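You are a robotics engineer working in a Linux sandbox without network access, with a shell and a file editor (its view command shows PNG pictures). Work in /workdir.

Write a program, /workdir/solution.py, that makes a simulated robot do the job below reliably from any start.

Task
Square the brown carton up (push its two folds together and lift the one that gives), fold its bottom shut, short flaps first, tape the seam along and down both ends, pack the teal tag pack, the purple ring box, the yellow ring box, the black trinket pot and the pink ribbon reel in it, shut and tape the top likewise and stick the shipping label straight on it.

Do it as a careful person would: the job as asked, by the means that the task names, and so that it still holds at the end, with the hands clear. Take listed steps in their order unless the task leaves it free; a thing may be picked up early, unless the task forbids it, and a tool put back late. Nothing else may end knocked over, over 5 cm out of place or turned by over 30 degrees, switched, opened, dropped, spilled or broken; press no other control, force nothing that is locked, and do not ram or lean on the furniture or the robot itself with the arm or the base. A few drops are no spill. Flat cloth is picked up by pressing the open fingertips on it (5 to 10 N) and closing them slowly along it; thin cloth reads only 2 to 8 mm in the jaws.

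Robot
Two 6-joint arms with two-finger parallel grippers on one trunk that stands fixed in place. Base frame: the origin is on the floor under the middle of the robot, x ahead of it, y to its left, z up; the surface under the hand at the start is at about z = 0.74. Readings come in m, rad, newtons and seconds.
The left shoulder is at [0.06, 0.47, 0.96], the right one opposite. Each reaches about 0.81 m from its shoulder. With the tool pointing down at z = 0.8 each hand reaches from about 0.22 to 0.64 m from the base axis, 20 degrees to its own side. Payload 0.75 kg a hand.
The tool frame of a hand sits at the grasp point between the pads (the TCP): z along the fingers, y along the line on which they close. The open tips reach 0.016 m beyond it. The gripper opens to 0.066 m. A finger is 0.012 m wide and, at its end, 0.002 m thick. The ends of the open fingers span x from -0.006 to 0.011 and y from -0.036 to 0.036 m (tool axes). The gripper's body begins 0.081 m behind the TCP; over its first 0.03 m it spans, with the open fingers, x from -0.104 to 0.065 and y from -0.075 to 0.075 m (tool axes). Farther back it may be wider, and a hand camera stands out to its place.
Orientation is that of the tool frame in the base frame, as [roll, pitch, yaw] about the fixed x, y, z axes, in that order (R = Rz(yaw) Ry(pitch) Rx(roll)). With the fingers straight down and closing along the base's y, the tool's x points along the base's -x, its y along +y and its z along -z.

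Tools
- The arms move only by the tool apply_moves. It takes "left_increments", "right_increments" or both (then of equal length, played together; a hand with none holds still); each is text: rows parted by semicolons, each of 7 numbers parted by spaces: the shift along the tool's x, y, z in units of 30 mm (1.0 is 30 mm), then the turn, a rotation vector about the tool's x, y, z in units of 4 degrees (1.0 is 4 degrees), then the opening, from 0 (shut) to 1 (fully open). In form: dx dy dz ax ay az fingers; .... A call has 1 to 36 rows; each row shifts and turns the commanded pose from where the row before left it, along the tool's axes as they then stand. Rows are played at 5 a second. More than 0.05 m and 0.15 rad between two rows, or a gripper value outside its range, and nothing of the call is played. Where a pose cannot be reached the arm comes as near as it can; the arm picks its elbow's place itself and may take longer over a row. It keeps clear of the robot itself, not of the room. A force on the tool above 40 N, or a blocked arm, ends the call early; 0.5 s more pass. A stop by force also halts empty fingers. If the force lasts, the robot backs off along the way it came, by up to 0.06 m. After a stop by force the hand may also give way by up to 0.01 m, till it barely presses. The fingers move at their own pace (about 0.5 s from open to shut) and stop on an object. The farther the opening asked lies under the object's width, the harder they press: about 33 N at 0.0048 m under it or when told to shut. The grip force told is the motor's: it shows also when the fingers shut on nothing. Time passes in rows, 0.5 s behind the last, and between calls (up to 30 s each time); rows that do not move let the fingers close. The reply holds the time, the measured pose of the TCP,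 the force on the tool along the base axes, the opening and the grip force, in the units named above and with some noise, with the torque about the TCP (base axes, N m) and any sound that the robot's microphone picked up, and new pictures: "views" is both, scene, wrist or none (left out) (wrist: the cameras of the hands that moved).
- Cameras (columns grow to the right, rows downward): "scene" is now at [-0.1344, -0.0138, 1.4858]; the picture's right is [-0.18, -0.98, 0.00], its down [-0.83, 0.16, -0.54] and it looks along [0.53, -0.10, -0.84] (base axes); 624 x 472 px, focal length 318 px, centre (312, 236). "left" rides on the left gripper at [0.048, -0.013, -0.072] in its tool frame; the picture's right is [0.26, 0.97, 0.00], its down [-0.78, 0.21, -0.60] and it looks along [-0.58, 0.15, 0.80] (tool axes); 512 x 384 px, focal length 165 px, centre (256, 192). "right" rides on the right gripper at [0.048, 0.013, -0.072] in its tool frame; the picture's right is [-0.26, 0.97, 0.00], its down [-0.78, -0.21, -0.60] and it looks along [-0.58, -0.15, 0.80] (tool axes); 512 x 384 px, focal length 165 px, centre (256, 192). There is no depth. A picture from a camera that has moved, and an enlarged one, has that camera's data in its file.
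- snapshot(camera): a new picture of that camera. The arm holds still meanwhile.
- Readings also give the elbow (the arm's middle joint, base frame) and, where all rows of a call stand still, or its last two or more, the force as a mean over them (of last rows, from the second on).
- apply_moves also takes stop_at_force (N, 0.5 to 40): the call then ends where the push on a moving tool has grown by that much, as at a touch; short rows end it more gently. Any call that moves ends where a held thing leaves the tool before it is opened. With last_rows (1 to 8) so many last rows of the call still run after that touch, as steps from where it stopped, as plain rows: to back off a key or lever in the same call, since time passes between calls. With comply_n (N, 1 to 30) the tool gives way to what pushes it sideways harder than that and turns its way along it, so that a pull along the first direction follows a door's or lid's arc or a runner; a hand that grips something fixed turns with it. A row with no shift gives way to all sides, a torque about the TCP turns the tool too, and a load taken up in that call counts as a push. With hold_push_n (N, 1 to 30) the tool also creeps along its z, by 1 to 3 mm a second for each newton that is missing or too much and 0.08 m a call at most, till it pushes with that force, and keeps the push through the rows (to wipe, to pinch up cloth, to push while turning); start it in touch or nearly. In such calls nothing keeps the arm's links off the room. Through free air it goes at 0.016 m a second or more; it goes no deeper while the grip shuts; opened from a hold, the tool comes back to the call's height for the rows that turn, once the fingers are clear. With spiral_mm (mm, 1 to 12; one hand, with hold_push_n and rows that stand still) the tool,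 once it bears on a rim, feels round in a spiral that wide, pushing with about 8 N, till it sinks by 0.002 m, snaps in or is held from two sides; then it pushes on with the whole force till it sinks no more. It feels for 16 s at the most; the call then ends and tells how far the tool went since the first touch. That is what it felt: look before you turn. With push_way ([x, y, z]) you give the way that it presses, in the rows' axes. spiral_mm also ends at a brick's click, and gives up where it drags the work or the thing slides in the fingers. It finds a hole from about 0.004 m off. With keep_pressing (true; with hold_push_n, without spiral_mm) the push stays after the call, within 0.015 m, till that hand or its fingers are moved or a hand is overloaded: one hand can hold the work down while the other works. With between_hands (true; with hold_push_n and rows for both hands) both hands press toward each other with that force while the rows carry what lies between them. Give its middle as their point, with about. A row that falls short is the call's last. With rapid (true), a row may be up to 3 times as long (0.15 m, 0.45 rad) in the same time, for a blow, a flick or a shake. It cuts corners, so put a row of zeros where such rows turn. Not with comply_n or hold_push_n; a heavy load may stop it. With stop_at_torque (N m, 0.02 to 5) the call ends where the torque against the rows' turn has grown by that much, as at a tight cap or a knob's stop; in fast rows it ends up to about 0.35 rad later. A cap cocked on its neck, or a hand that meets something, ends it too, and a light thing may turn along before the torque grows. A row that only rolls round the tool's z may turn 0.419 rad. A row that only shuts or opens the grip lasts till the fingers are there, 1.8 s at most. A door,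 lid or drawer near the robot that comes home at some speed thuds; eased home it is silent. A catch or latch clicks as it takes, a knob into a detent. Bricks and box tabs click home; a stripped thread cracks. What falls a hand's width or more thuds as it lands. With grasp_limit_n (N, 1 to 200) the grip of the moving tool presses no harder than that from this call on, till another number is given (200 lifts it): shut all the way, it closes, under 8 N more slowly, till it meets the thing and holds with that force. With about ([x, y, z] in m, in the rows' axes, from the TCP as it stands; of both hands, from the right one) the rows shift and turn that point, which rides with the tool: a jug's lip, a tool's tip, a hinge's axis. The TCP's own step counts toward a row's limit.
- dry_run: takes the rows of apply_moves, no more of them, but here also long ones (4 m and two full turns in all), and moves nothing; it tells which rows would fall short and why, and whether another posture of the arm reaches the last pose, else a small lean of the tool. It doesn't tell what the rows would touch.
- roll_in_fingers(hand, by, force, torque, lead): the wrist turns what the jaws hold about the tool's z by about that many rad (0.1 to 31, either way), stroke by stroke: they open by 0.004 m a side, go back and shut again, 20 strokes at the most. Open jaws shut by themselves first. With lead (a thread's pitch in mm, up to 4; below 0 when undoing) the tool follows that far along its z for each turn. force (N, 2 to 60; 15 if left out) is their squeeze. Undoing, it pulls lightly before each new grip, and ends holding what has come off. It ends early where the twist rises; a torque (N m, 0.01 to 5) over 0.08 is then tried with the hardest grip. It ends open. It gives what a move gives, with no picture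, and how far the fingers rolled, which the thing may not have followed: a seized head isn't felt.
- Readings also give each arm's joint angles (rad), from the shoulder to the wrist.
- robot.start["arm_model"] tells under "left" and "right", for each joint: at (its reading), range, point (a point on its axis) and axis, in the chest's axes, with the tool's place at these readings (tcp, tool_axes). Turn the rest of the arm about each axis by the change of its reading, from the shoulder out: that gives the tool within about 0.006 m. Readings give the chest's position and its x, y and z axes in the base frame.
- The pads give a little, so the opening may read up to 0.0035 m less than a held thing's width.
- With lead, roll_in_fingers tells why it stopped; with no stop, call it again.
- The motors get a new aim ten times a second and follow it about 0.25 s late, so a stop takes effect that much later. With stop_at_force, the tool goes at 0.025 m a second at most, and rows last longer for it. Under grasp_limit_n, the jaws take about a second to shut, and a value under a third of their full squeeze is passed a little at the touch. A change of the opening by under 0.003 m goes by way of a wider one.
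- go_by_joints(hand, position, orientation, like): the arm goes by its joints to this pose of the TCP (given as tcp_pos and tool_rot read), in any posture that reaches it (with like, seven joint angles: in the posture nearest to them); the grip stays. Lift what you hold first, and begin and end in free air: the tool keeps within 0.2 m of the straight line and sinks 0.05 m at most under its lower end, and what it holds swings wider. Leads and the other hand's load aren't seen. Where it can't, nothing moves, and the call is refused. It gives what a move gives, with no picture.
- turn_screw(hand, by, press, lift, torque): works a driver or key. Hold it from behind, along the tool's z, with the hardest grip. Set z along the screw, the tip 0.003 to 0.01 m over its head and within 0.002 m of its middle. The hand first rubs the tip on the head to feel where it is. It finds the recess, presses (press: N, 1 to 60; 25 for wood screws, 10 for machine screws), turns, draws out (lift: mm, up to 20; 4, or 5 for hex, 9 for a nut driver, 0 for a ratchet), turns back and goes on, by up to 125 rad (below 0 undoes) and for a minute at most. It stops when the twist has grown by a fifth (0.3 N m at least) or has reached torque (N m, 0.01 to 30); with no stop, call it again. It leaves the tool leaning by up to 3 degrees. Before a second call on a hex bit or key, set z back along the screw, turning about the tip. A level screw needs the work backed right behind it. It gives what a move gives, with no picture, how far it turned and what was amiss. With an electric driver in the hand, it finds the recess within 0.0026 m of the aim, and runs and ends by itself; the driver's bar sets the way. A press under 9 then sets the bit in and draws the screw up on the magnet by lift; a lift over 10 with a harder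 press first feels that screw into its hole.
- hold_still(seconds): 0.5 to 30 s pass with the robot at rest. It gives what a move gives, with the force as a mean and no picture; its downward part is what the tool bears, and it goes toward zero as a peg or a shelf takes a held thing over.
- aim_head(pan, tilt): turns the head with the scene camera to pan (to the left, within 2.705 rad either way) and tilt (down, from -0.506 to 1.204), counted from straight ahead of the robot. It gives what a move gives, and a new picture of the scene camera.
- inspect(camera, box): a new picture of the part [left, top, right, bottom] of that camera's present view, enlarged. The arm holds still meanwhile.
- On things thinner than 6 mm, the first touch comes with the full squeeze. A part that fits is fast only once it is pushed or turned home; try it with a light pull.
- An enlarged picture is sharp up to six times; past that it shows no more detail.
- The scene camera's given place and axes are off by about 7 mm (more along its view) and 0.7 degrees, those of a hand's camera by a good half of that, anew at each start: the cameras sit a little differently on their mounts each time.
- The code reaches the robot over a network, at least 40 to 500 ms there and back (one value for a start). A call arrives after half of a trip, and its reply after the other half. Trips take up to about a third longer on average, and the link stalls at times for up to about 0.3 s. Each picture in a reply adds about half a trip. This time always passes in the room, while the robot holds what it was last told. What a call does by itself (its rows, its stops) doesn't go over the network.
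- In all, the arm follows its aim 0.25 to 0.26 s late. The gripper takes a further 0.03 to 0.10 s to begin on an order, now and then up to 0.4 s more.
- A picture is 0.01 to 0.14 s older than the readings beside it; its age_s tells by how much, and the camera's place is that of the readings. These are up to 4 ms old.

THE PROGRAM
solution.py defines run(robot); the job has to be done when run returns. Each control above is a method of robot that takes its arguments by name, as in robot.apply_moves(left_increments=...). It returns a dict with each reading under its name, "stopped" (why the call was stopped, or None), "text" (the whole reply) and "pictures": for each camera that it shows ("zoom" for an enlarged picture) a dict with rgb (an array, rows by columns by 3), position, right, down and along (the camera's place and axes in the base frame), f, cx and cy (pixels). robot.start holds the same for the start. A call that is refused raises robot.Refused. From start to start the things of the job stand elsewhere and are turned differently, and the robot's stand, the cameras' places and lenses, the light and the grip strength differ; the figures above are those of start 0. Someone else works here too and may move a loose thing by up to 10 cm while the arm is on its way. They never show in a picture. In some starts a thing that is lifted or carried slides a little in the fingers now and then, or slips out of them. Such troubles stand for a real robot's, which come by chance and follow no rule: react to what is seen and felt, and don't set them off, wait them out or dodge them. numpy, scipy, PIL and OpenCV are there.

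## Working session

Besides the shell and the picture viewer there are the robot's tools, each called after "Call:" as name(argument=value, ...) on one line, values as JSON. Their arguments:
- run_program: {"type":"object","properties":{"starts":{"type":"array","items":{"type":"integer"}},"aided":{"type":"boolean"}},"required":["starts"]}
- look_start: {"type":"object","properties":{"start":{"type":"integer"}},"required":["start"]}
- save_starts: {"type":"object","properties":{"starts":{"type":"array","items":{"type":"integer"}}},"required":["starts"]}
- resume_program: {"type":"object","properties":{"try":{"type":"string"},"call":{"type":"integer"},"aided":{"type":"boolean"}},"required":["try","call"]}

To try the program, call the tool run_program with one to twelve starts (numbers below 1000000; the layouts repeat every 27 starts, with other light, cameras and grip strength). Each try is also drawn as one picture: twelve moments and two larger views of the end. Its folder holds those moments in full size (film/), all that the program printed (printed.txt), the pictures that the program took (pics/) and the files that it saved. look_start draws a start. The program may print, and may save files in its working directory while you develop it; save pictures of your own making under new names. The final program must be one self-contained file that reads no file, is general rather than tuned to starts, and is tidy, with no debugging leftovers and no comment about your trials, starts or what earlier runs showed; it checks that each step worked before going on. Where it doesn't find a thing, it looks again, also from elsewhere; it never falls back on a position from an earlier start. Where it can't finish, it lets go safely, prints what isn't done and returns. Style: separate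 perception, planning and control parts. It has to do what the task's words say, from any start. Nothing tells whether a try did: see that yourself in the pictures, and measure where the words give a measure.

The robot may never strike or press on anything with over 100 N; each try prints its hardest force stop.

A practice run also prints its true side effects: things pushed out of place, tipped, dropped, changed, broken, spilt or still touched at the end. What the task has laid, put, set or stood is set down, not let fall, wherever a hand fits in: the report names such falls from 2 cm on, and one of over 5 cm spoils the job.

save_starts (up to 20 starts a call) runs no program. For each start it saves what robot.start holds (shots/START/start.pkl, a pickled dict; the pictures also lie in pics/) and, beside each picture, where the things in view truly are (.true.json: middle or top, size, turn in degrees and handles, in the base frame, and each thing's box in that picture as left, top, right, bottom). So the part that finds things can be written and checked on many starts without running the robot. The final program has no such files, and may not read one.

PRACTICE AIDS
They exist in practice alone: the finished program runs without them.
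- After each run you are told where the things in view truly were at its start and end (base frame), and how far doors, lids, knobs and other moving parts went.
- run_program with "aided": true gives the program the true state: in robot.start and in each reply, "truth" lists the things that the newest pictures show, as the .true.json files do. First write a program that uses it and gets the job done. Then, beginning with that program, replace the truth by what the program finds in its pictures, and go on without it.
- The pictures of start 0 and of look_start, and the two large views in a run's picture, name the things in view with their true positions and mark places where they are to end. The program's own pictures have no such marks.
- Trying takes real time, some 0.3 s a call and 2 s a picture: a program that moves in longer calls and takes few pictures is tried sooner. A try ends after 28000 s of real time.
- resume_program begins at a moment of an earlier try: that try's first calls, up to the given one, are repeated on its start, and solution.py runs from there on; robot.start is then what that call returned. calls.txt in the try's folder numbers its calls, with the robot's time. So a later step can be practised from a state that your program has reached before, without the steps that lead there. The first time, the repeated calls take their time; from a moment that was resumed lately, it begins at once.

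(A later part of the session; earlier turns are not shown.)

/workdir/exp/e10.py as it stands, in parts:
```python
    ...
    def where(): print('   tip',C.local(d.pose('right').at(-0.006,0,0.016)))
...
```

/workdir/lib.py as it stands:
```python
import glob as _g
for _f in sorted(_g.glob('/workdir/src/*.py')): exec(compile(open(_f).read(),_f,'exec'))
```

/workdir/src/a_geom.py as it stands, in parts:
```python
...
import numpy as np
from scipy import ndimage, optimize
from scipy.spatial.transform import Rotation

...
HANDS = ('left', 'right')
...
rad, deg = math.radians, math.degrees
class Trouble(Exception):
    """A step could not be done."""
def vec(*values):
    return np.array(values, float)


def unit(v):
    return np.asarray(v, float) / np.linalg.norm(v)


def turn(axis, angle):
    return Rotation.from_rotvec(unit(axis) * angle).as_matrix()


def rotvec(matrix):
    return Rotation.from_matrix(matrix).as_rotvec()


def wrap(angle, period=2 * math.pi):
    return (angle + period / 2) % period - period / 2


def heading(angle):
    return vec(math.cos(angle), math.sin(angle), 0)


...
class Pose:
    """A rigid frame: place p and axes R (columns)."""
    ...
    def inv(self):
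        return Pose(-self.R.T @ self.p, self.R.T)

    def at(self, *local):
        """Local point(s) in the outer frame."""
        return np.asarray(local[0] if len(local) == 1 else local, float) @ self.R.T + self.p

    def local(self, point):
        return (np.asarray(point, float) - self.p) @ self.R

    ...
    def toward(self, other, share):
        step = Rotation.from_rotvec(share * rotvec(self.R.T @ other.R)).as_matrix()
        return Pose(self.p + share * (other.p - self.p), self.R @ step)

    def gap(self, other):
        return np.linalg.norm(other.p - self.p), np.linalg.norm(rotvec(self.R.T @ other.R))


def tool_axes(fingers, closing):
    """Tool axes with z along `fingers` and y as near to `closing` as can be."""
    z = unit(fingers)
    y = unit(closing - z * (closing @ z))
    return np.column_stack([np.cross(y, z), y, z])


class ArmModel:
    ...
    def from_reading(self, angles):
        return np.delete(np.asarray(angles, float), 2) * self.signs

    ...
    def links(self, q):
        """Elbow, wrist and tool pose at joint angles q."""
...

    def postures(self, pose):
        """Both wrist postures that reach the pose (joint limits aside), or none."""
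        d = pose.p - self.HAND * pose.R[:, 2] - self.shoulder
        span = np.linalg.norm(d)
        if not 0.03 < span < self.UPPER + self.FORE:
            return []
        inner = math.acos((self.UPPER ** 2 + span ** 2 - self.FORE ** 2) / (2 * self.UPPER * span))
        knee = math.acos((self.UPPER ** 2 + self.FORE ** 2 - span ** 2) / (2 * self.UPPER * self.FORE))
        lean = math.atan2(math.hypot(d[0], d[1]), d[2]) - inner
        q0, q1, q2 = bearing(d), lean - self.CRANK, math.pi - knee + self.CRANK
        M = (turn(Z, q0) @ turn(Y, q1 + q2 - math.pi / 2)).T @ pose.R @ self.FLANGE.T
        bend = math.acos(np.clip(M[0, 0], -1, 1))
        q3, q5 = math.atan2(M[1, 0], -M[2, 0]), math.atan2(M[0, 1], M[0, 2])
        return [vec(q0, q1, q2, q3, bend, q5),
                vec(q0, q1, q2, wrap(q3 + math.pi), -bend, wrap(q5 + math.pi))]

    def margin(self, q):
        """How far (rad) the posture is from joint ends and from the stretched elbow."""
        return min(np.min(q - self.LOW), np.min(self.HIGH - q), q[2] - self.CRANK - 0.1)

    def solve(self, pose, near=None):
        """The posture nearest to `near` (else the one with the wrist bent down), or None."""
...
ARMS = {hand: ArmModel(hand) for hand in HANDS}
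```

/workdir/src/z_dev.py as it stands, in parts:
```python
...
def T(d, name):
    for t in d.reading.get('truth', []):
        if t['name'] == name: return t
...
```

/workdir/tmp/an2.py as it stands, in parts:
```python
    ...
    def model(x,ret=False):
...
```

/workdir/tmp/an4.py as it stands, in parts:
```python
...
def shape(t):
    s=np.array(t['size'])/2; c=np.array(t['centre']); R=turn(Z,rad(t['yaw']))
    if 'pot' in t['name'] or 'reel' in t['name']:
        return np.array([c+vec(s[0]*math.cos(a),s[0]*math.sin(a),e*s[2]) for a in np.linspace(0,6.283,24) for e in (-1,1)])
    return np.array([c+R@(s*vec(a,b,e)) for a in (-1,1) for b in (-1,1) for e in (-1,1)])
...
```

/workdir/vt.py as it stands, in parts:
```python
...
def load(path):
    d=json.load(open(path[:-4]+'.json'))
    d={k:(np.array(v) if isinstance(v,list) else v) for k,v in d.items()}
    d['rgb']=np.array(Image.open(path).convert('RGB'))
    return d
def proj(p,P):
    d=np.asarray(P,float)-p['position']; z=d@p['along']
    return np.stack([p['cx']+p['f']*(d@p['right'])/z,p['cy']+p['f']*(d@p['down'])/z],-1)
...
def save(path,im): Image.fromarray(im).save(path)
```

View /workdir/tmp/m.png

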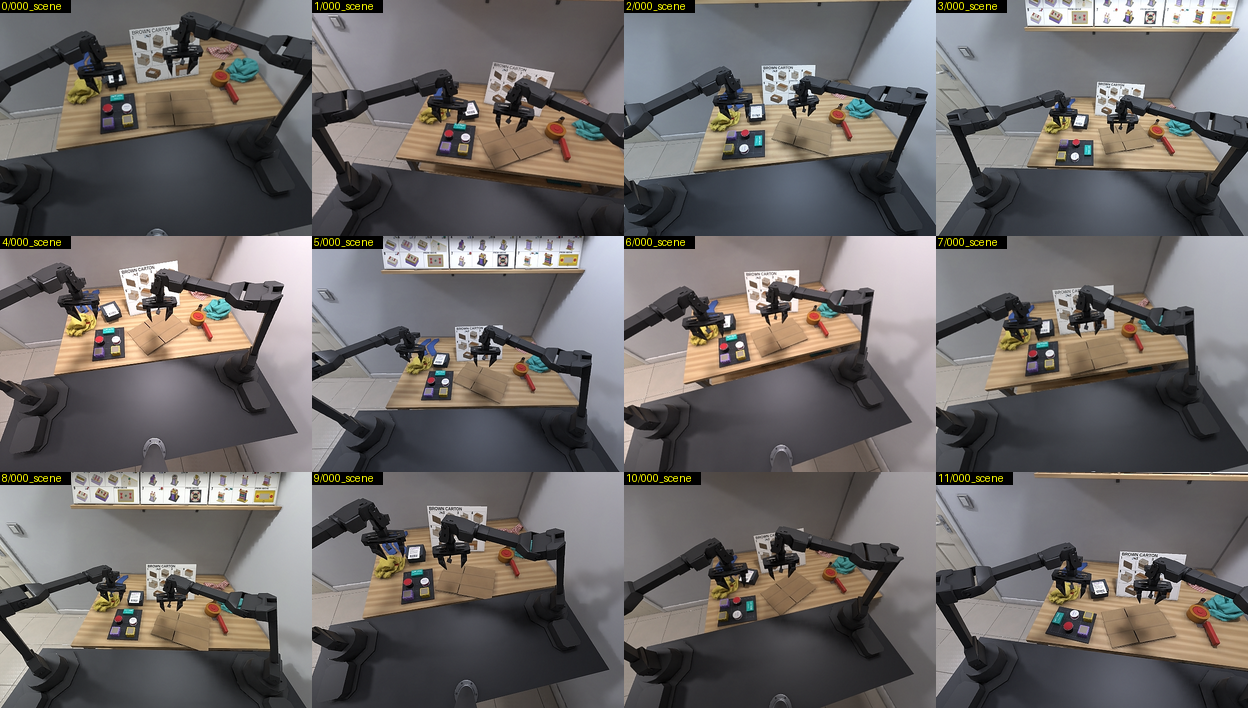

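```bash
cd /workdir && cat > tmp/an5.py <<'E'
import sys; sys.path.insert(0,'.')
from lib import *
import vt
V=pickle.load(open('runs/019_start7/views.pkl','rb'))['views']
def rect(p,F,u0,u1,v0,v1,res=0.001):
    U,W=np.meshgrid(np.arange(u0,u1,res),np.arange(v1,v0,-res))
    P=F.at(np.stack([U,W,0*U],-1)); uv=vt.proj(p,P).astype(np.float32)-0.5
    uv[((P-p['position'])@p['along'])<0.02]=-10
    return cv2.remap(p['rgb'],uv[...,0],uv[...,1],cv2.INTER_CUBIC)
ims=[]
S=vt.load('runs/019_start7/pics/001_scene.png')
for lean_ in (20,):
    up=vec(math.sin(rad(lean_)),0,math.cos(rad(lean_))); F=Pose([0.63,0,0.74],np.column_stack([-Y,up,np.cross(-Y,up)]))
    for p in [S]+[V[i]['pic'] for i in (0,1,3,5,6,30,41,45,47,49,51)]:
        ims.append(rect(p,F,-0.15,0.45,-0.04,0.36,0.002))
vt.save('tmp/m.png',np.vstack([np.hstack(ims[k:k+4]) for k in (0,4,8)]))
E
python3 tmp/an5.py
```

```text
(no output)
```

View /workdir/tmp/m.png

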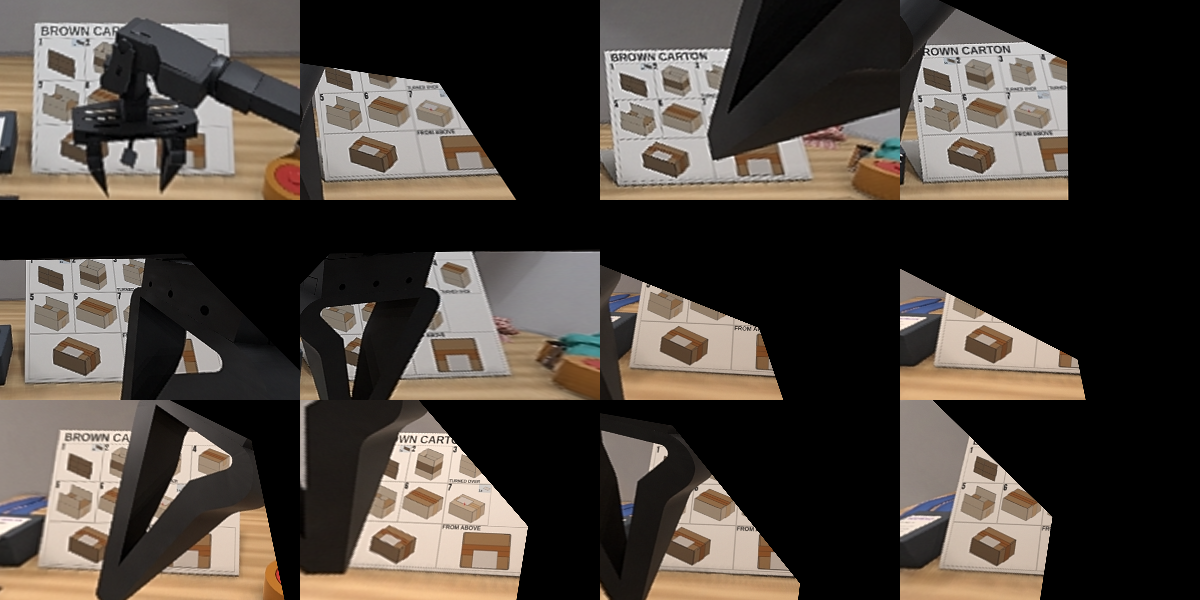

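```bash
cd /workdir && cat > tmp/ba.py <<'E'
import sys; sys.path.insert(0,'.')
from lib import *
import vt,glob
def rect(p,F,box,res):
    u0,u1,v0,v1=box
    U,W=np.meshgrid(np.arange(u0,u1,res),np.arange(v1,v0,-res))
    P=F.at(np.stack([U,W,0*U],-1)); uv=vt.proj(p,P).astype(np.float32)
    uv[((P-p['position'])@p['along'])<0.02]=-10
    H,Wd=p['rgb'].shape[:2]
    g=cv2.cvtColor(p['rgb'],cv2.COLOR_RGB2GRAY)
    im=cv2.remap(g,uv[...,0]-.5,uv[...,1]-.5,cv2.INTER_CUBIC,borderMode=cv2.BORDER_REPLICATE)
    ok=(uv[...,0]>3)&(uv[...,0]<Wd-3)&(uv[...,1]>3)&(uv[...,1]<H-3)
    return im,uv,ok
def features(p):
    up=vec(math.sin(rad(35)),0,math.cos(rad(35)))
    planes=[(Pose([0.63,0,0.74],np.column_stack([-Y,up,np.cross(-Y,up)])),(-0.2,0.5,-0.04,0.38)),(Pose([0,0,0.755],np.column_stack([-Y,X,Z])),(-0.4,0.55,0.2,0.72))]
    out=[]
    for k,(F,box) in enumerate(planes):
        im,uv,ok=rect(p,F,box,0.0012)
        kp,de=cv2.SIFT_create(700,contrastThreshold=0.02).detectAndCompute(im,ok.astype(np.uint8))
        if not kp: out.append(None); continue
        xy=np.array([q.pt for q in kp],np.float32)
        px=np.stack([ndimage.map_coordinates(uv[...,j],xy.T[::-1],order=1) for j in (0,1)],1)
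        de=np.sqrt(de/de.sum(1,keepdims=True))
        out.append(dict(xy=xy*0.0012,px=px,de=de,ang=np.array([q.angle for q in kp]),size=np.array([q.size for q in kp])))
    return out
def match(a,b):
    D=2-2*a['de']@b['de'].T
    bad=(np.linalg.norm(a['xy'][:,None]-b['xy'][None],axis=2)>0.07)|(abs(wrap(a['ang'][:,None]-b['ang'][None],360))>25)|(abs(np.log(a['size'][:,None]/b['size'][None]))>0.35)
    D[bad]=4
    j=D.argmin(1); i=np.arange(len(j)); s=np.partition(D,1,axis=1)
    ok=(D.argmin(0)[j]==i)&(s[:,0]<0.16)&(s[:,0]<0.5*s[:,1])&(a['size']<14)
    return i[ok],j[ok]
def tracks(pics):
    Fs=[features(p) for p in pics]; edges=[]; ids={}; obs=[]
    def nid(v,k,i):
        key=(v,k,tuple(Fs[v][k]['px'][i].round(1)))
        if key not in ids: ids[key]=len(ids); obs.append((v,k,*Fs[v][k]['px'][i]))
        return ids[key]
    for k in (0,1):
        for a in range(len(pics)):
            for b in range(a):
                A,B=Fs[a][k],Fs[b][k]
                if A is None or B is None or len(B['px'])<3: continue
                i,j=match(A,B)
                if len(i)>=8:
                    H,m=cv2.findHomography(A['xy'][i],B['xy'][j],cv2.RANSAC,0.003 if k==0 else 0.01)
                    if m is not None and m.sum()>=7: edges+=[(nid(a,k,x),nid(b,k,y)) for x,y in zip(i[m[:,0]>0],j[m[:,0]>0])]
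    from scipy.sparse import coo_matrix,csgraph
    e=np.array(edges); n,lab=csgraph.connected_components(coo_matrix((np.ones(len(e)),e.T),shape=(len(ids),)*2),directed=False)
    obs=np.array(obs); keep=np.zeros(len(obs),bool)
    for t in range(n):
        m=lab==t
        if m.sum()>=3 and len(set(obs[m,0]))==m.sum(): keep|=m
    return obs[keep],np.unique(lab[keep],return_inverse=True)[1]
if __name__=='__main__':
    run=sys.argv[1]
    V=pickle.load(open(run+'/views.pkl','rb'))['views']
    pics=[v['pic'] for v in V]+[vt.load(f) for f in sorted(glob.glob(run+'/pics/*_zoom.png'))]+[vt.load(run+'/pics/001_scene.png')]
    obs,lab=tracks(pics)
    print(len(obs),lab.max()+1,np.bincount(obs[:,0].astype(int)),np.bincount(obs[:,1].astype(int)))
    pickle.dump((obs,lab,[{k:v for k,v in p.items() if k!='rgb'} for p in pics]),open(run+'/tracks.pkl','wb'))
E
time python3 tmp/ba.py runs/019_start7
cat > tmp/an6.py <<'E'
import sys; sys.path.insert(0,'.')
from lib import *
run=sys.argv[1]
V=pickle.load(open(run+'/views.pkl','rb'))['views']
obs,lab,pics=pickle.load(open(run+'/tracks.pkl','rb')); vi=obs[:,0].astype(int); N=lab.max()+1
def grav(A,q):
    el,wr,P=A.links(q); W=turn(Z,q[0]); F=W@turn(Y,q[1]+q[2]-math.pi/2)
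    ax=[Z,W[:,1],W[:,1],F[:,0],(F@turn(X,q[3]))[:,1],P.R[:,2]]; pt=[A.shoulder,A.shoulder,el,wr,wr,wr]
    ms=[(0.8,(A.shoulder+el)/2,1),(0.7,(el+wr)/2,2),(0.9,wr+0.09*P.R[:,2]-0.01*P.R[:,0],5)]
    return np.array([sum(m*9.8*(np.cross(c-pt[j],-Z)@ax[j]) for m,c,k in ms if k>=j) for j in range(6)])
K0=[Pose(p['position'],np.column_stack([p['right'],p['down'],p['along']])) for p in pics]
xy=np.array([[(o[2]-pics[v]['cx'])/pics[v]['f'],(o[3]-pics[v]['cy'])/pics[v]['f']] for o,v in zip(obs,vi)])
for v,K in zip(V,K0):
    A=ARMS[v['hand']]; v['cam']=A.links(v['q'])[2].inv()@K; v['g']=grav(A,v['q']); v['s']=np.sign(v['q']-v['qp'])
def six(x): return Pose(x[:3],Rotation.from_rotvec(x[3:6]).as_matrix())
def tool(x,v):
    y=x[32*(v['hand']=='right'):]
    return ARMS[v['hand']].links(v['q']+y[:6]+y[12:18]*v['g']+y[18:24]*v['s']+y[24:30]*np.tanh(v['g']/0.05))[2]
def cams(x):
    return [tool(x,v)@v['cam']@six(x[32*(v['hand']=='right')+6:]) for v in V]+[K@six(x[64:]) for K in K0[len(V):]]
side=np.array([(0 if V[v]['hand']=='left' else 32) if v<len(V) else 40 for v in vi])
w=np.ones(len(vi))
def resid(Ks,x,pts=False):
    O=np.array([K.p for K in Ks])[vi]; R=np.array([K.R for K in Ks])[vi]
    m=xy*(1+x[side+30]+x[side+31]*(xy**2).sum(1))[:,None]
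    D=np.einsum('nij,nj->ni',R,np.c_[m,np.ones(len(m))]); D/=np.linalg.norm(D,axis=1,keepdims=True)
    M=(np.eye(3)-D[:,:,None]*D[:,None,:])*w[:,None,None]
    Am=np.zeros((N,3,3)); b=np.zeros((N,3)); np.add.at(Am,lab,M); np.add.at(b,lab,np.einsum('nij,nj->ni',M,O))
    P=np.linalg.solve(Am+1e-6*np.eye(3),(b+1e-6*vec(0.6,0,0.8))[...,None])[...,0]
    l=np.einsum('nji,nj->ni',R,P[lab]-O)
    r=(l[:,:2]/l[:,2:]-m)*165/(1+(m**2).sum(1,keepdims=True))**0.75
    return (r,P) if pts else r
one=np.r_[[0.03]*6,[0.004]*3,[0.008]*3,[1e-6]*18,0.01,0.01]
x=np.zeros(72)
for name,sel in (('offs',[]),('offs+grav',range(12,18)),('offs+grav+dir',range(12,24)),('all',range(12,30))):
    pr=one.copy(); pr[list(sel)]=0.02; pr=np.r_[pr,pr,[0.007]*3,[0.012]*3,0.01,0.01]; fr=pr>1e-5
    for it in range(8):
        f=lambda y: np.r_[(resid(cams(y),y)*np.sqrt(w)[:,None]).ravel()*0.2,y/pr]
        r0=f(x); J=np.array([(f(x+1e-6*np.eye(72)[k])-r0)/1e-6 for k in np.where(fr)[0]]).T
        x[fr]-=np.linalg.lstsq(J,r0,rcond=None)[0]
        e=np.linalg.norm(resid(cams(x),x),axis=1); w=1/(1+(e/(2*np.median(e)))**2)
    print(name,'med',np.median(e).round(2),'p75',np.percentile(e,75).round(2))
    for o in (0,32): print('    ',*[(x[o+k:o+k+6]*1000).round(0) for k in range(0,30,6)],x[o+30:o+32])
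    print('    scene',(x[64:]*1000).round(0))
print('per view med',np.array([np.median(e[vi==v]) if (vi==v).any() else -1 for v in range(len(pics))]).round(1))
for v in V[::5]:
    P=ARMS[v['hand']].links(v['q'])[2]; Q=tool(x,v); print(v['hand'],((Q.p-P.p)*1000).round(0),np.degrees(rotvec(P.R.T@Q.R)).round(1))
r,P=resid(cams(x),x,True); k=np.array([obs[lab==t,1][0] for t in range(N)]); good=np.bincount(lab)>=5
L=P[(k==0)&good&(P[:,2]>0.78)]; c=np.median(L,0); n=np.linalg.svd(L-c)[2][2]; print('leaflet',c,n,np.median(abs((L-c)@n)))
print('table z',np.sort(P[(k==1)&good&(P[:,0]<0.58),2]).round(3))
E
time python3 tmp/an6.py runs/019_start7
```

```text
10506 1606 [311 255 158 353 246 188 174 251 258 115 287 319 273 269 213 139 104 301 156 107 240 276 289  29 166 304 113 136 191 239 131 219 144 197 225 303 193 254 116  80 130  96 224 111 263 179  41 285 280
  98 144 148  33  12 140] [6735 3771]
offs med 0.19 p75 0.37
     [-17.   2.  -7.  34. -12.  20.] [-1.  1. -2. -3. -3. -1.] [0. 0. 0. 0. 0. 0.] [0. 0. 0. 0. 0. 0.] [0. 0. 0. 0. 0. 0.] [0.0007 0.0001]
     [ -6.   2.   1.   4.  19. -37.] [-4. -2.  4.  3.  1. -2.] [0. 0. 0. 0. 0. 0.] [0. 0. 0. 0. 0. 0.] [0. 0. 0. 0. 0. 0.] [-0.0047 -0.0019]
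    scene [-1.  1. -1. -3. -2.  2.  2.  0.]
offs+grav med 0.18 p75 0.36
     [-16.   2.  -5.  34. -12.  21.] [-1.  1. -1. -3. -3. -1.] [-0. -0. -1.  5.  2. -1.] [0. 0. 0. 0. 0. 0.] [0. 0. 0. 0. 0. 0.] [0.0009 0.0003]
     [ -6.   4.   2.   4.  19. -36.] [-4. -2.  3.  3.  1. -2.] [ 0. -0. -1. -4. -0. -0.] [0. 0. 0. 0. 0. 0.] [0. 0. 0. 0. 0. 0.] [-0.0049 -0.0021]
    scene [-1.  1. -1. -4. -2.  2.  2.  0.]
offs+grav+dir med 0.18 p75 0.35
     [-17.   1.  -4.  34. -12.  21.] [-1.  1. -1. -3. -3. -1.] [-0.  0. -1.  4.  2. -1.] [ 0. -0. -0. -0. -0.  0.] [0. 0. 0. 0. 0. 0.] [0.001  0.0003]
     [ -5.   3.   2.   4.  19. -36.] [-4. -2.  3.  3.  1. -2.] [-0.  0. -1. -3. -1. -0.] [-0. -0. -0.  0.  0. -0.] [0. 0. 0. 0. 0. 0.] [-0.0051 -0.0023]
    scene [-1.  1. -1. -3. -2.  2.  2.  0.]
all med 0.18 p75 0.35
     [-16.   1.  -3.  34. -12.  21.] [-1.  1. -1. -3. -3. -1.] [ 0.  0. -1.  4.  1.  0.] [ 0. -0. -0. -0. -0.  0.] [-0.  0. -1.  0.  0. -0.] [0.001  0.0002]
     [ -5.   4.   0.   4.  19. -36.] [-4. -2.  3.  3.  1. -2.] [-0.  0. -1. -3. -3.  0.] [-0. -0. -0.  0.  0. -0.] [-0.  2.  0.  0.  2. -0.] [-0.0053 -0.0024]
    scene [-1.  1. -1. -3. -2.  2.  2.  0.]
per view med [0.1 0.2 0.3 0.2 0.2 0.3 0.2 0.1 0.2 0.2 0.2 0.2 0.2 0.1 0.2 0.2 0.3 0.2 0.2 0.2 0.1 0.1 0.2 0.3 0.2 0.2 0.2 0.2 0.2 0.2 0.2 0.2 0.2 0.2 0.2 0.2 0.2 0.2 0.2 0.2 0.2 0.2 0.2 0.1 0.1 0.2 0.6 0.1 0.2
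 0.2 0.2 0.2 0.1 0.2 0.1]
left [ 1. -1. -0.] [-0.3 -1.   3.6]
left [ 1. -4.  1.] [-1.1 -1.9  1.8]
left [ 1. -4.  2.] [-0.9 -1.8  2.6]
left [ 3. -3.  2.] [-1.3  0.3  3.7]
left [ 3. -1.  0.] [0.  2.  2.8]
left [ 3. -2.  2.] [-1.1 -0.5  3.6]
right [-0. -4. -2.] [-1.2  0.6 -1.7]
right [-1. -1. -2.] [ 0.3  0.9 -1.6]
right [ 1. -4. -3.] [ 0.1  1.3 -1.7]
right [-2. -1. -2.] [-0.7  1.  -1.6]
right [ 2. -4. -3.] [-0.5  1.3 -1.8]
leaflet [ 0.7238 -0.0451  0.9008] [-0.8649  0.0134  0.5017] 0.00045977158439074775
table z [0.717 0.73  0.735 0.736 0.739 0.739 0.741 0.742 0.742 0.742 0.742 0.743 0.743 0.744 0.744 0.744 0.744 0.744 0.744 0.745 0.745 0.746 0.746 0.746 0.746 0.746 0.747 0.747 0.747 0.747 0.747 0.747 0.747
 0.747 0.748 0.748 0.748 0.748 0.748 0.748 0.748 0.749 0.749 0.749 0.749 0.749 0.749 0.749 0.75  0.75  0.75  0.75  0.75  0.75  0.751 0.751 0.751 0.751 0.751 0.751 0.752 0.752 0.752 0.753 0.753 0.753
 0.753 0.753 0.753 0.753 0.754 0.754 0.754 0.754 0.754 0.754 0.754 0.754 0.755 0.756 0.756 0.756 0.757 0.758 0.76  0.761 0.762 0.764 0.765 0.766 0.767 0.768 0.768 0.769 0.769 0.77  0.77  0.77  0.77
 0.771 0.771 0.771 0.771 0.771 0.772 0.772 0.773 0.773 0.773 0.773 0.773 0.773 0.773 0.773 0.773 0.773 0.773 0.773 0.773 0.773 0.773 0.773 0.774 0.774 0.774 0.774 0.774 0.774 0.774 0.774 0.775 0.775
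 0.775 0.775 0.776 0.776 0.776 0.777 0.777 0.778 0.779 0.782 0.783 0.784 0.784 0.786 0.786 0.787 0.787 0.787 0.788 0.788 0.788 0.788 0.789 0.789 0.789 0.789 0.789 0.789 0.79  0.79  0.792 0.792 0.792
 0.794 0.796 0.807 0.808]
real	3m7.034s
user	4m55.551s
sys	0m9.924s

real	1m13.587s
user	1m6.862s
sys	0m2.066s
```

```bash
cd /workdir
python3 - <<'E'
import re
s=open('/workdir/src/a_geom.py').read()
s=s.replace("from scipy import ndimage, optimize\n","from scipy import ndimage, optimize, sparse\n")
s=s.replace('''    def gap(self, other):
        return np.linalg.norm(other.p - self.p), np.linalg.norm(rotvec(self.R.T @ other.R))
''','''    def gap(self, other):
        return np.linalg.norm(other.p - self.p), np.linalg.norm(rotvec(self.R.T @ other.R))


def nudge(six):
    """The pose given by a shift and a rotation vector."""
    return Pose(six[:3], Rotation.from_rotvec(six[3:6]).as_matrix())
''')
s=s.replace('''def turn(axis, angle):
    return Rotation.from_rotvec(unit(axis) * angle).as_matrix()
''','''def turn(axis, angle):
    x, y, z = unit(axis)
    cross = np.array([[0, -z, y], [z, 0, -x], [-y, x, 0]])
    return np.eye(3) + math.sin(angle) * cross + (1 - math.cos(angle)) * cross @ cross
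''')
s=s.replace('''    def postures(self, pose):''','''    def tool(self, q):
        return self.links(q)[2]

    def postures(self, pose):''')
open('/workdir/src/a_geom.py','w').write(s)
E
cat > src/b_control.py <<'E'
# ======================================================================================
# Control: absolute moves on top of the robot's incremental rows
# ======================================================================================

FULL_OPENING = 0.066


class Arm:
    """One arm's state: where it is meant to be and what its motors were last told."""

    PLAY = vec(0.005, 0.011, 0.0085, 0.004, 0.0035, 0.006)  # how far each joint trails, by friction

    def __init__(self, hand, reading):
        self.hand, self.model = hand, ARMS[hand]
        self.offsets = np.zeros(6)  # true joint angles less their readings
        self.lead = np.zeros(6)
        self.opening = FULL_OPENING
        self.read(reading)
        self.anchor(1.0, self.joints)

    def read(self, reading):
        self.read_joints = self.model.from_reading(reading[self.hand + '_joint angles'])
        self.width = reading[self.hand + '_gripper_width']
        self.force = np.array(reading[self.hand + '_ft_force'])

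    @property
    def joints(self):
        return self.read_joints + self.offsets

    @property
    def pose(self):
        return self.model.tool(self.joints)

    @property
    def aim(self):
        return self.model.tool(self.posture)

    def anchor(self, share, posture=None):
        """Take it that the present command stands for a posture this much nearer to the measured one."""
        posture = self.posture if posture is None else posture
        self.posture = self.model.solve(self.model.tool(posture).toward(self.pose, share), self.joints)
        if self.posture is None:
            self.posture = self.joints
        self.command = self.model.tool(self.posture - self.offsets + self.lead)

    def plan(self, poses):
        """The postures along the poses; raises where one is out of reach."""
        postures, q = [], self.posture
        for pose in poses:
            q = self.model.solve(pose, q)
            if q is None or self.model.margin(q) < -0.06:
                raise Trouble('the %s hand cannot reach %s %s' % (self.hand, pose, q))
            postures.append(q)
        return postures

    def row(self, posture, opening):
        """The increment that takes the arm to the posture, each joint led by its play."""
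        self.lead = np.clip(self.lead + 8 * (posture - self.posture), -self.PLAY, self.PLAY)
        command = self.model.tool(posture - self.offsets + self.lead)
        step = self.command.inv() @ command
        self.posture, self.command, self.opening = posture, command, opening
        values = [*(step.p / 0.03), *(rotvec(step.R) / rad(4)), np.clip(opening / FULL_OPENING, 0, 1)]
        return ' '.join('%.4f' % v for v in values)


class Driver:
    """Plays paths of true, absolute tool poses with one or both arms."""

    ROW_TIME, MAX_ROWS = 0.2, 36

    def __init__(self, robot):
        self.robot = robot
        self.reading = robot.start
        self.arms = {hand: Arm(hand, robot.start) for hand in HANDS}
        self.left, self.right = self.arms['left'], self.arms['right']

    def call(self, name, **arguments):
        reply = getattr(self.robot, name)(**arguments)
        if 'left_joint angles' in reply:
            self.reading = reply
            for arm in self.arms.values():
                arm.read(reply)
        return reply

    def play(self, paths, free=(), **options):
        """Play {hand: [(posture, opening), ...]}, one a row. Returns why it was stopped, or None.

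        The hands in `free` touch nothing at the end, so their miss there corrects later commands.
        """
        count = max(len(path) for path in paths.values())
        for first in range(0, count, self.MAX_ROWS):
            rows = range(first, min(count, first + self.MAX_ROWS))
            texts = {hand + '_increments': '; '.join(self.arms[hand].row(*path[min(k, len(path) - 1)]) for k in rows)
                     for hand, path in paths.items()}
            stopped = self.call('apply_moves', views='none', **texts, **options)['stopped']
            if stopped:
                for hand in paths:
                    self.arms[hand].lead[:] = 0
                    self.arms[hand].anchor(1.0)
                return stopped
        for hand in free:
            self.arms[hand].anchor(0.6)
        return None

    def move(self, goals, speed=0.12, spin=0.55, rest=0, **options):
        """Move the hands in step along straight legs: {hand: pose or [pose or (pose, opening), ...]}."""
        legs = {}
        for hand, points in goals.items():
            opening, legs[hand] = self.arms[hand].opening, []
            for point in points if isinstance(points, list) else [points]:
                pose, opening = point if isinstance(point, tuple) else (point, opening)
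                legs[hand].append((pose, opening))
        steps = {hand: [] for hand in goals}
        last = {hand: self.arms[hand].aim for hand in goals}
        for k in range(max(len(leg) for leg in legs.values())):
            now = {hand: leg[min(k, len(leg) - 1)] for hand, leg in legs.items()}
            gaps = [last[hand].gap(pose) for hand, (pose, _) in now.items()]
            rows = max(1, *(math.ceil(max(d / speed, a / spin) / self.ROW_TIME - 1e-6) for d, a in gaps))
            for hand, (pose, opening) in now.items():
                steps[hand] += [(last[hand].toward(pose, (i + 1) / rows), opening) for i in range(rows)]
                last[hand] = pose
        paths = {}
        for hand, path in steps.items():
            poses, openings = zip(*path, *[path[-1]] * rest)
            paths[hand] = list(zip(self.arms[hand].plan(poses), openings))
        return self.play(paths, **options)

    def go(self, goals, **options):
        """Like move, for paths that end in free air."""
        return self.move(goals, free=tuple(goals), **options)

    def settle(self, goals, tolerance=0.002, tries=2):
        """Correct the hands, in free air, until they stand at the goals."""
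        for _ in range(tries):
            off = {hand: goal for hand, goal in goals.items() if self.arms[hand].pose.gap(goal)[0] > tolerance}
            if not off:
                break
            for hand in off:
                self.arms[hand].anchor(0.6)
            self.go(off)

    def grip(self, hand, width, **options):
        arm = self.arms[hand]
        self.play({hand: [(arm.posture, width)]}, **options)
        return arm.width

    def glide(self, goals, speed=0.17, spin=0.55):
        """Go through free air along straight lines in joint space: {hand: pose, posture or a list of them}."""
        paths = {}
        for hand, points in goals.items():
            arm = self.arms[hand]
            q, paths[hand] = arm.posture, []
            for point in points if isinstance(points, list) else [points]:
                goal = arm.model.solve(point) if isinstance(point, Pose) else point
                if goal is None or arm.model.margin(goal) < -0.06:
                    raise Trouble('the %s hand cannot reach %s %s' % (hand, point, goal))
                fine = [arm.model.tool(q + (goal - q) * s) for s in np.linspace(0, 1, 21)]
                seconds = 20 * max(max(d / speed, a / spin) for d, a in map(Pose.gap, fine, fine[1:]))
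                rows = max(1, math.ceil(max(seconds, np.abs(goal - q).max() / (2 * spin)) / self.ROW_TIME))
                paths[hand] += [(q + (goal - q) * (i + 1) / rows, arm.opening) for i in range(rows)]
                q = goal
        return self.play(paths, free=tuple(goals))


E
cat > tmp/design.py <<'E'
import sys; sys.path.insert(0,'.')
exec(open('src/a_geom.py').read()); import pickle
np.set_printoptions(precision=3,suppress=True,linewidth=200)
rng=np.random.default_rng(0)
up=vec(0.5,0,0.866)
LM=np.array([vec(0.63,y,0.74)+up*s for y in np.linspace(-0.28,0.08,7) for s in np.linspace(0.03,0.28,5)]+[vec(x,y,0.77) for x in (0.33,0.4,0.47) for y in (0.1,0.16,0.22)]+[vec(0.6,0.15,0.815),vec(0.5,-0.48,0.79)])
for hand,sg in (('right',1),('left',-1)):
    A=ARMS[hand]
    cam=Pose([0.048,0.013*sg,-0.072],np.column_stack([unit(vec(-0.26*sg,0.97,0)),unit(vec(-0.78,-0.21*sg,-0.6)),unit(vec(-0.58,-0.15*sg,0.8))]))
    def px(q,x): l=(A.tool(q+x[:6])@cam@nudge(x[6:])).local(LM); return l[:,:2]/l[:,2:]*165+[256,192],l[:,2]
    C=[]
    while len(C)<300:
        p=vec(rng.uniform(0.26,0.46),sg*rng.uniform(-0.38,-0.12),rng.uniform(0.93,1.06))
        b=rng.uniform(-0.9,1.5)*sg; t=rad(rng.uniform(0,50)); f=heading(b)*math.sin(t)-Z*math.cos(t)
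        P=Pose(p,tool_axes(f,Y)@turn(Z,rng.uniform(-1.5,1.5))); q=A.solve(P)
        if q is None or A.margin(q)<0.2 or q[4]<0.4 or abs(q[3])>1: continue
        q=q.round(2); uv,z=px(q,np.zeros(12))
        ok=(z>0.05)&(uv[:,0]>20)&(uv[:,0]<492)&(uv[:,1]>15)&((uv[:,1]<140)|((abs(uv[:,0]-256)<(uv[:,1]-60)*0.35)&(uv[:,1]<370)))
        if ok.sum()<16: continue
        J=np.array([((px(q,1e-6*e)[0]-uv)[ok]/1e-6).ravel() for e in np.eye(12)]).T
        # scene-frame gauge: 6 shared nuisance parameters
        LM0=LM.copy(); G=[]
        for e in np.eye(6):
            LM=nudge(1e-6*e).at(LM0); G.append(((px(q,np.zeros(12))[0]-uv)[ok]/1e-6).ravel())
        LM=LM0; J=np.c_[J,np.array(G).T]
        C.append((q,J.T@J/1.0,ok.sum()))
    H0=np.diag(1/np.r_[[0.03]*6,[0.004]*3,[0.008]*3,[0.003]*3,[0.004]*3]**2)
    W=[A.solve(Pose(p,tool_axes(unit((p-A.shoulder)*vec(1,1,0))*t-Z,Y))) for p in (vec(0.4,-0.1*sg,0.8),vec(0.3,-0.2*sg,0.76),vec(0.45,-0.3*sg,0.9)) for t in (0.4,1.5)]
    JW=np.vstack([np.array([(A.tool(q+1e-6*e).p-A.tool(q).p)/1e-6 for e in np.eye(6)]).T for q in W])
    cost=lambda S: math.sqrt(np.trace(JW@np.linalg.inv(H0+sum(C[i][1] for i in S))[:6,:6]@JW.T)/len(W))
    S=list(range(6))
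    for it in range(3):
        for k in range(6): S[k]=min((i for i in range(len(C)) if i not in S),key=lambda i:cost(S[:k]+[i]+S[k+1:]))
    S.sort(key=lambda i:C[i][0][5])
    print(hand,cost(S))
    for i in S: print('  ',tuple(C[i][0].tolist()),C[i][2],A.tool(C[i][0]).p)
E
python3 tmp/design.py
```

```text
right 0.0019108410379125858
   (-0.09, -0.58, 2.41, 0.81, 1.17, -0.47) 34 [ 0.289 -0.357  1.024]
   (0.87, 0.27, 1.76, -0.83, 1.34, -0.02) 29 [ 0.421 -0.265  0.962]
   (0.72, 0.46, 1.34, -0.09, 1.19, 0.15) 25 [ 0.454 -0.147  0.937]
   (1.26, 0.09, 2.0, -0.77, 1.32, 0.72) 31 [ 0.286 -0.206  0.959]
   (0.46, -0.25, 2.36, -0.82, 0.43, 1.55) 18 [ 0.416 -0.361  0.969]
   (1.33, -0.28, 2.12, -0.81, 1.14, 2.56) 27 [ 0.262 -0.2    1.042]
left 0.001852835567437387
   (-1.37, 0.07, 2.09, 0.98, 1.1, -2.21) 27 [0.275 0.156 0.956]
   (-1.34, 0.08, 1.83, 0.83, 1.53, -0.73) 28 [0.279 0.183 1.025]
   (-0.67, 0.15, 1.82, -0.46, 0.53, -0.3) 25 [0.427 0.122 0.981]
   (-0.69, -0.2, 2.38, 0.8, 0.47, -0.27) 35 [0.375 0.294 0.941]
   (0.04, -0.74, 2.54, -0.69, 0.96, -0.12) 40 [0.281 0.375 1.005]
   (-0.98, 0.58, 1.31, 0.82, 1.57, 0.14) 24 [0.436 0.172 0.955]
```

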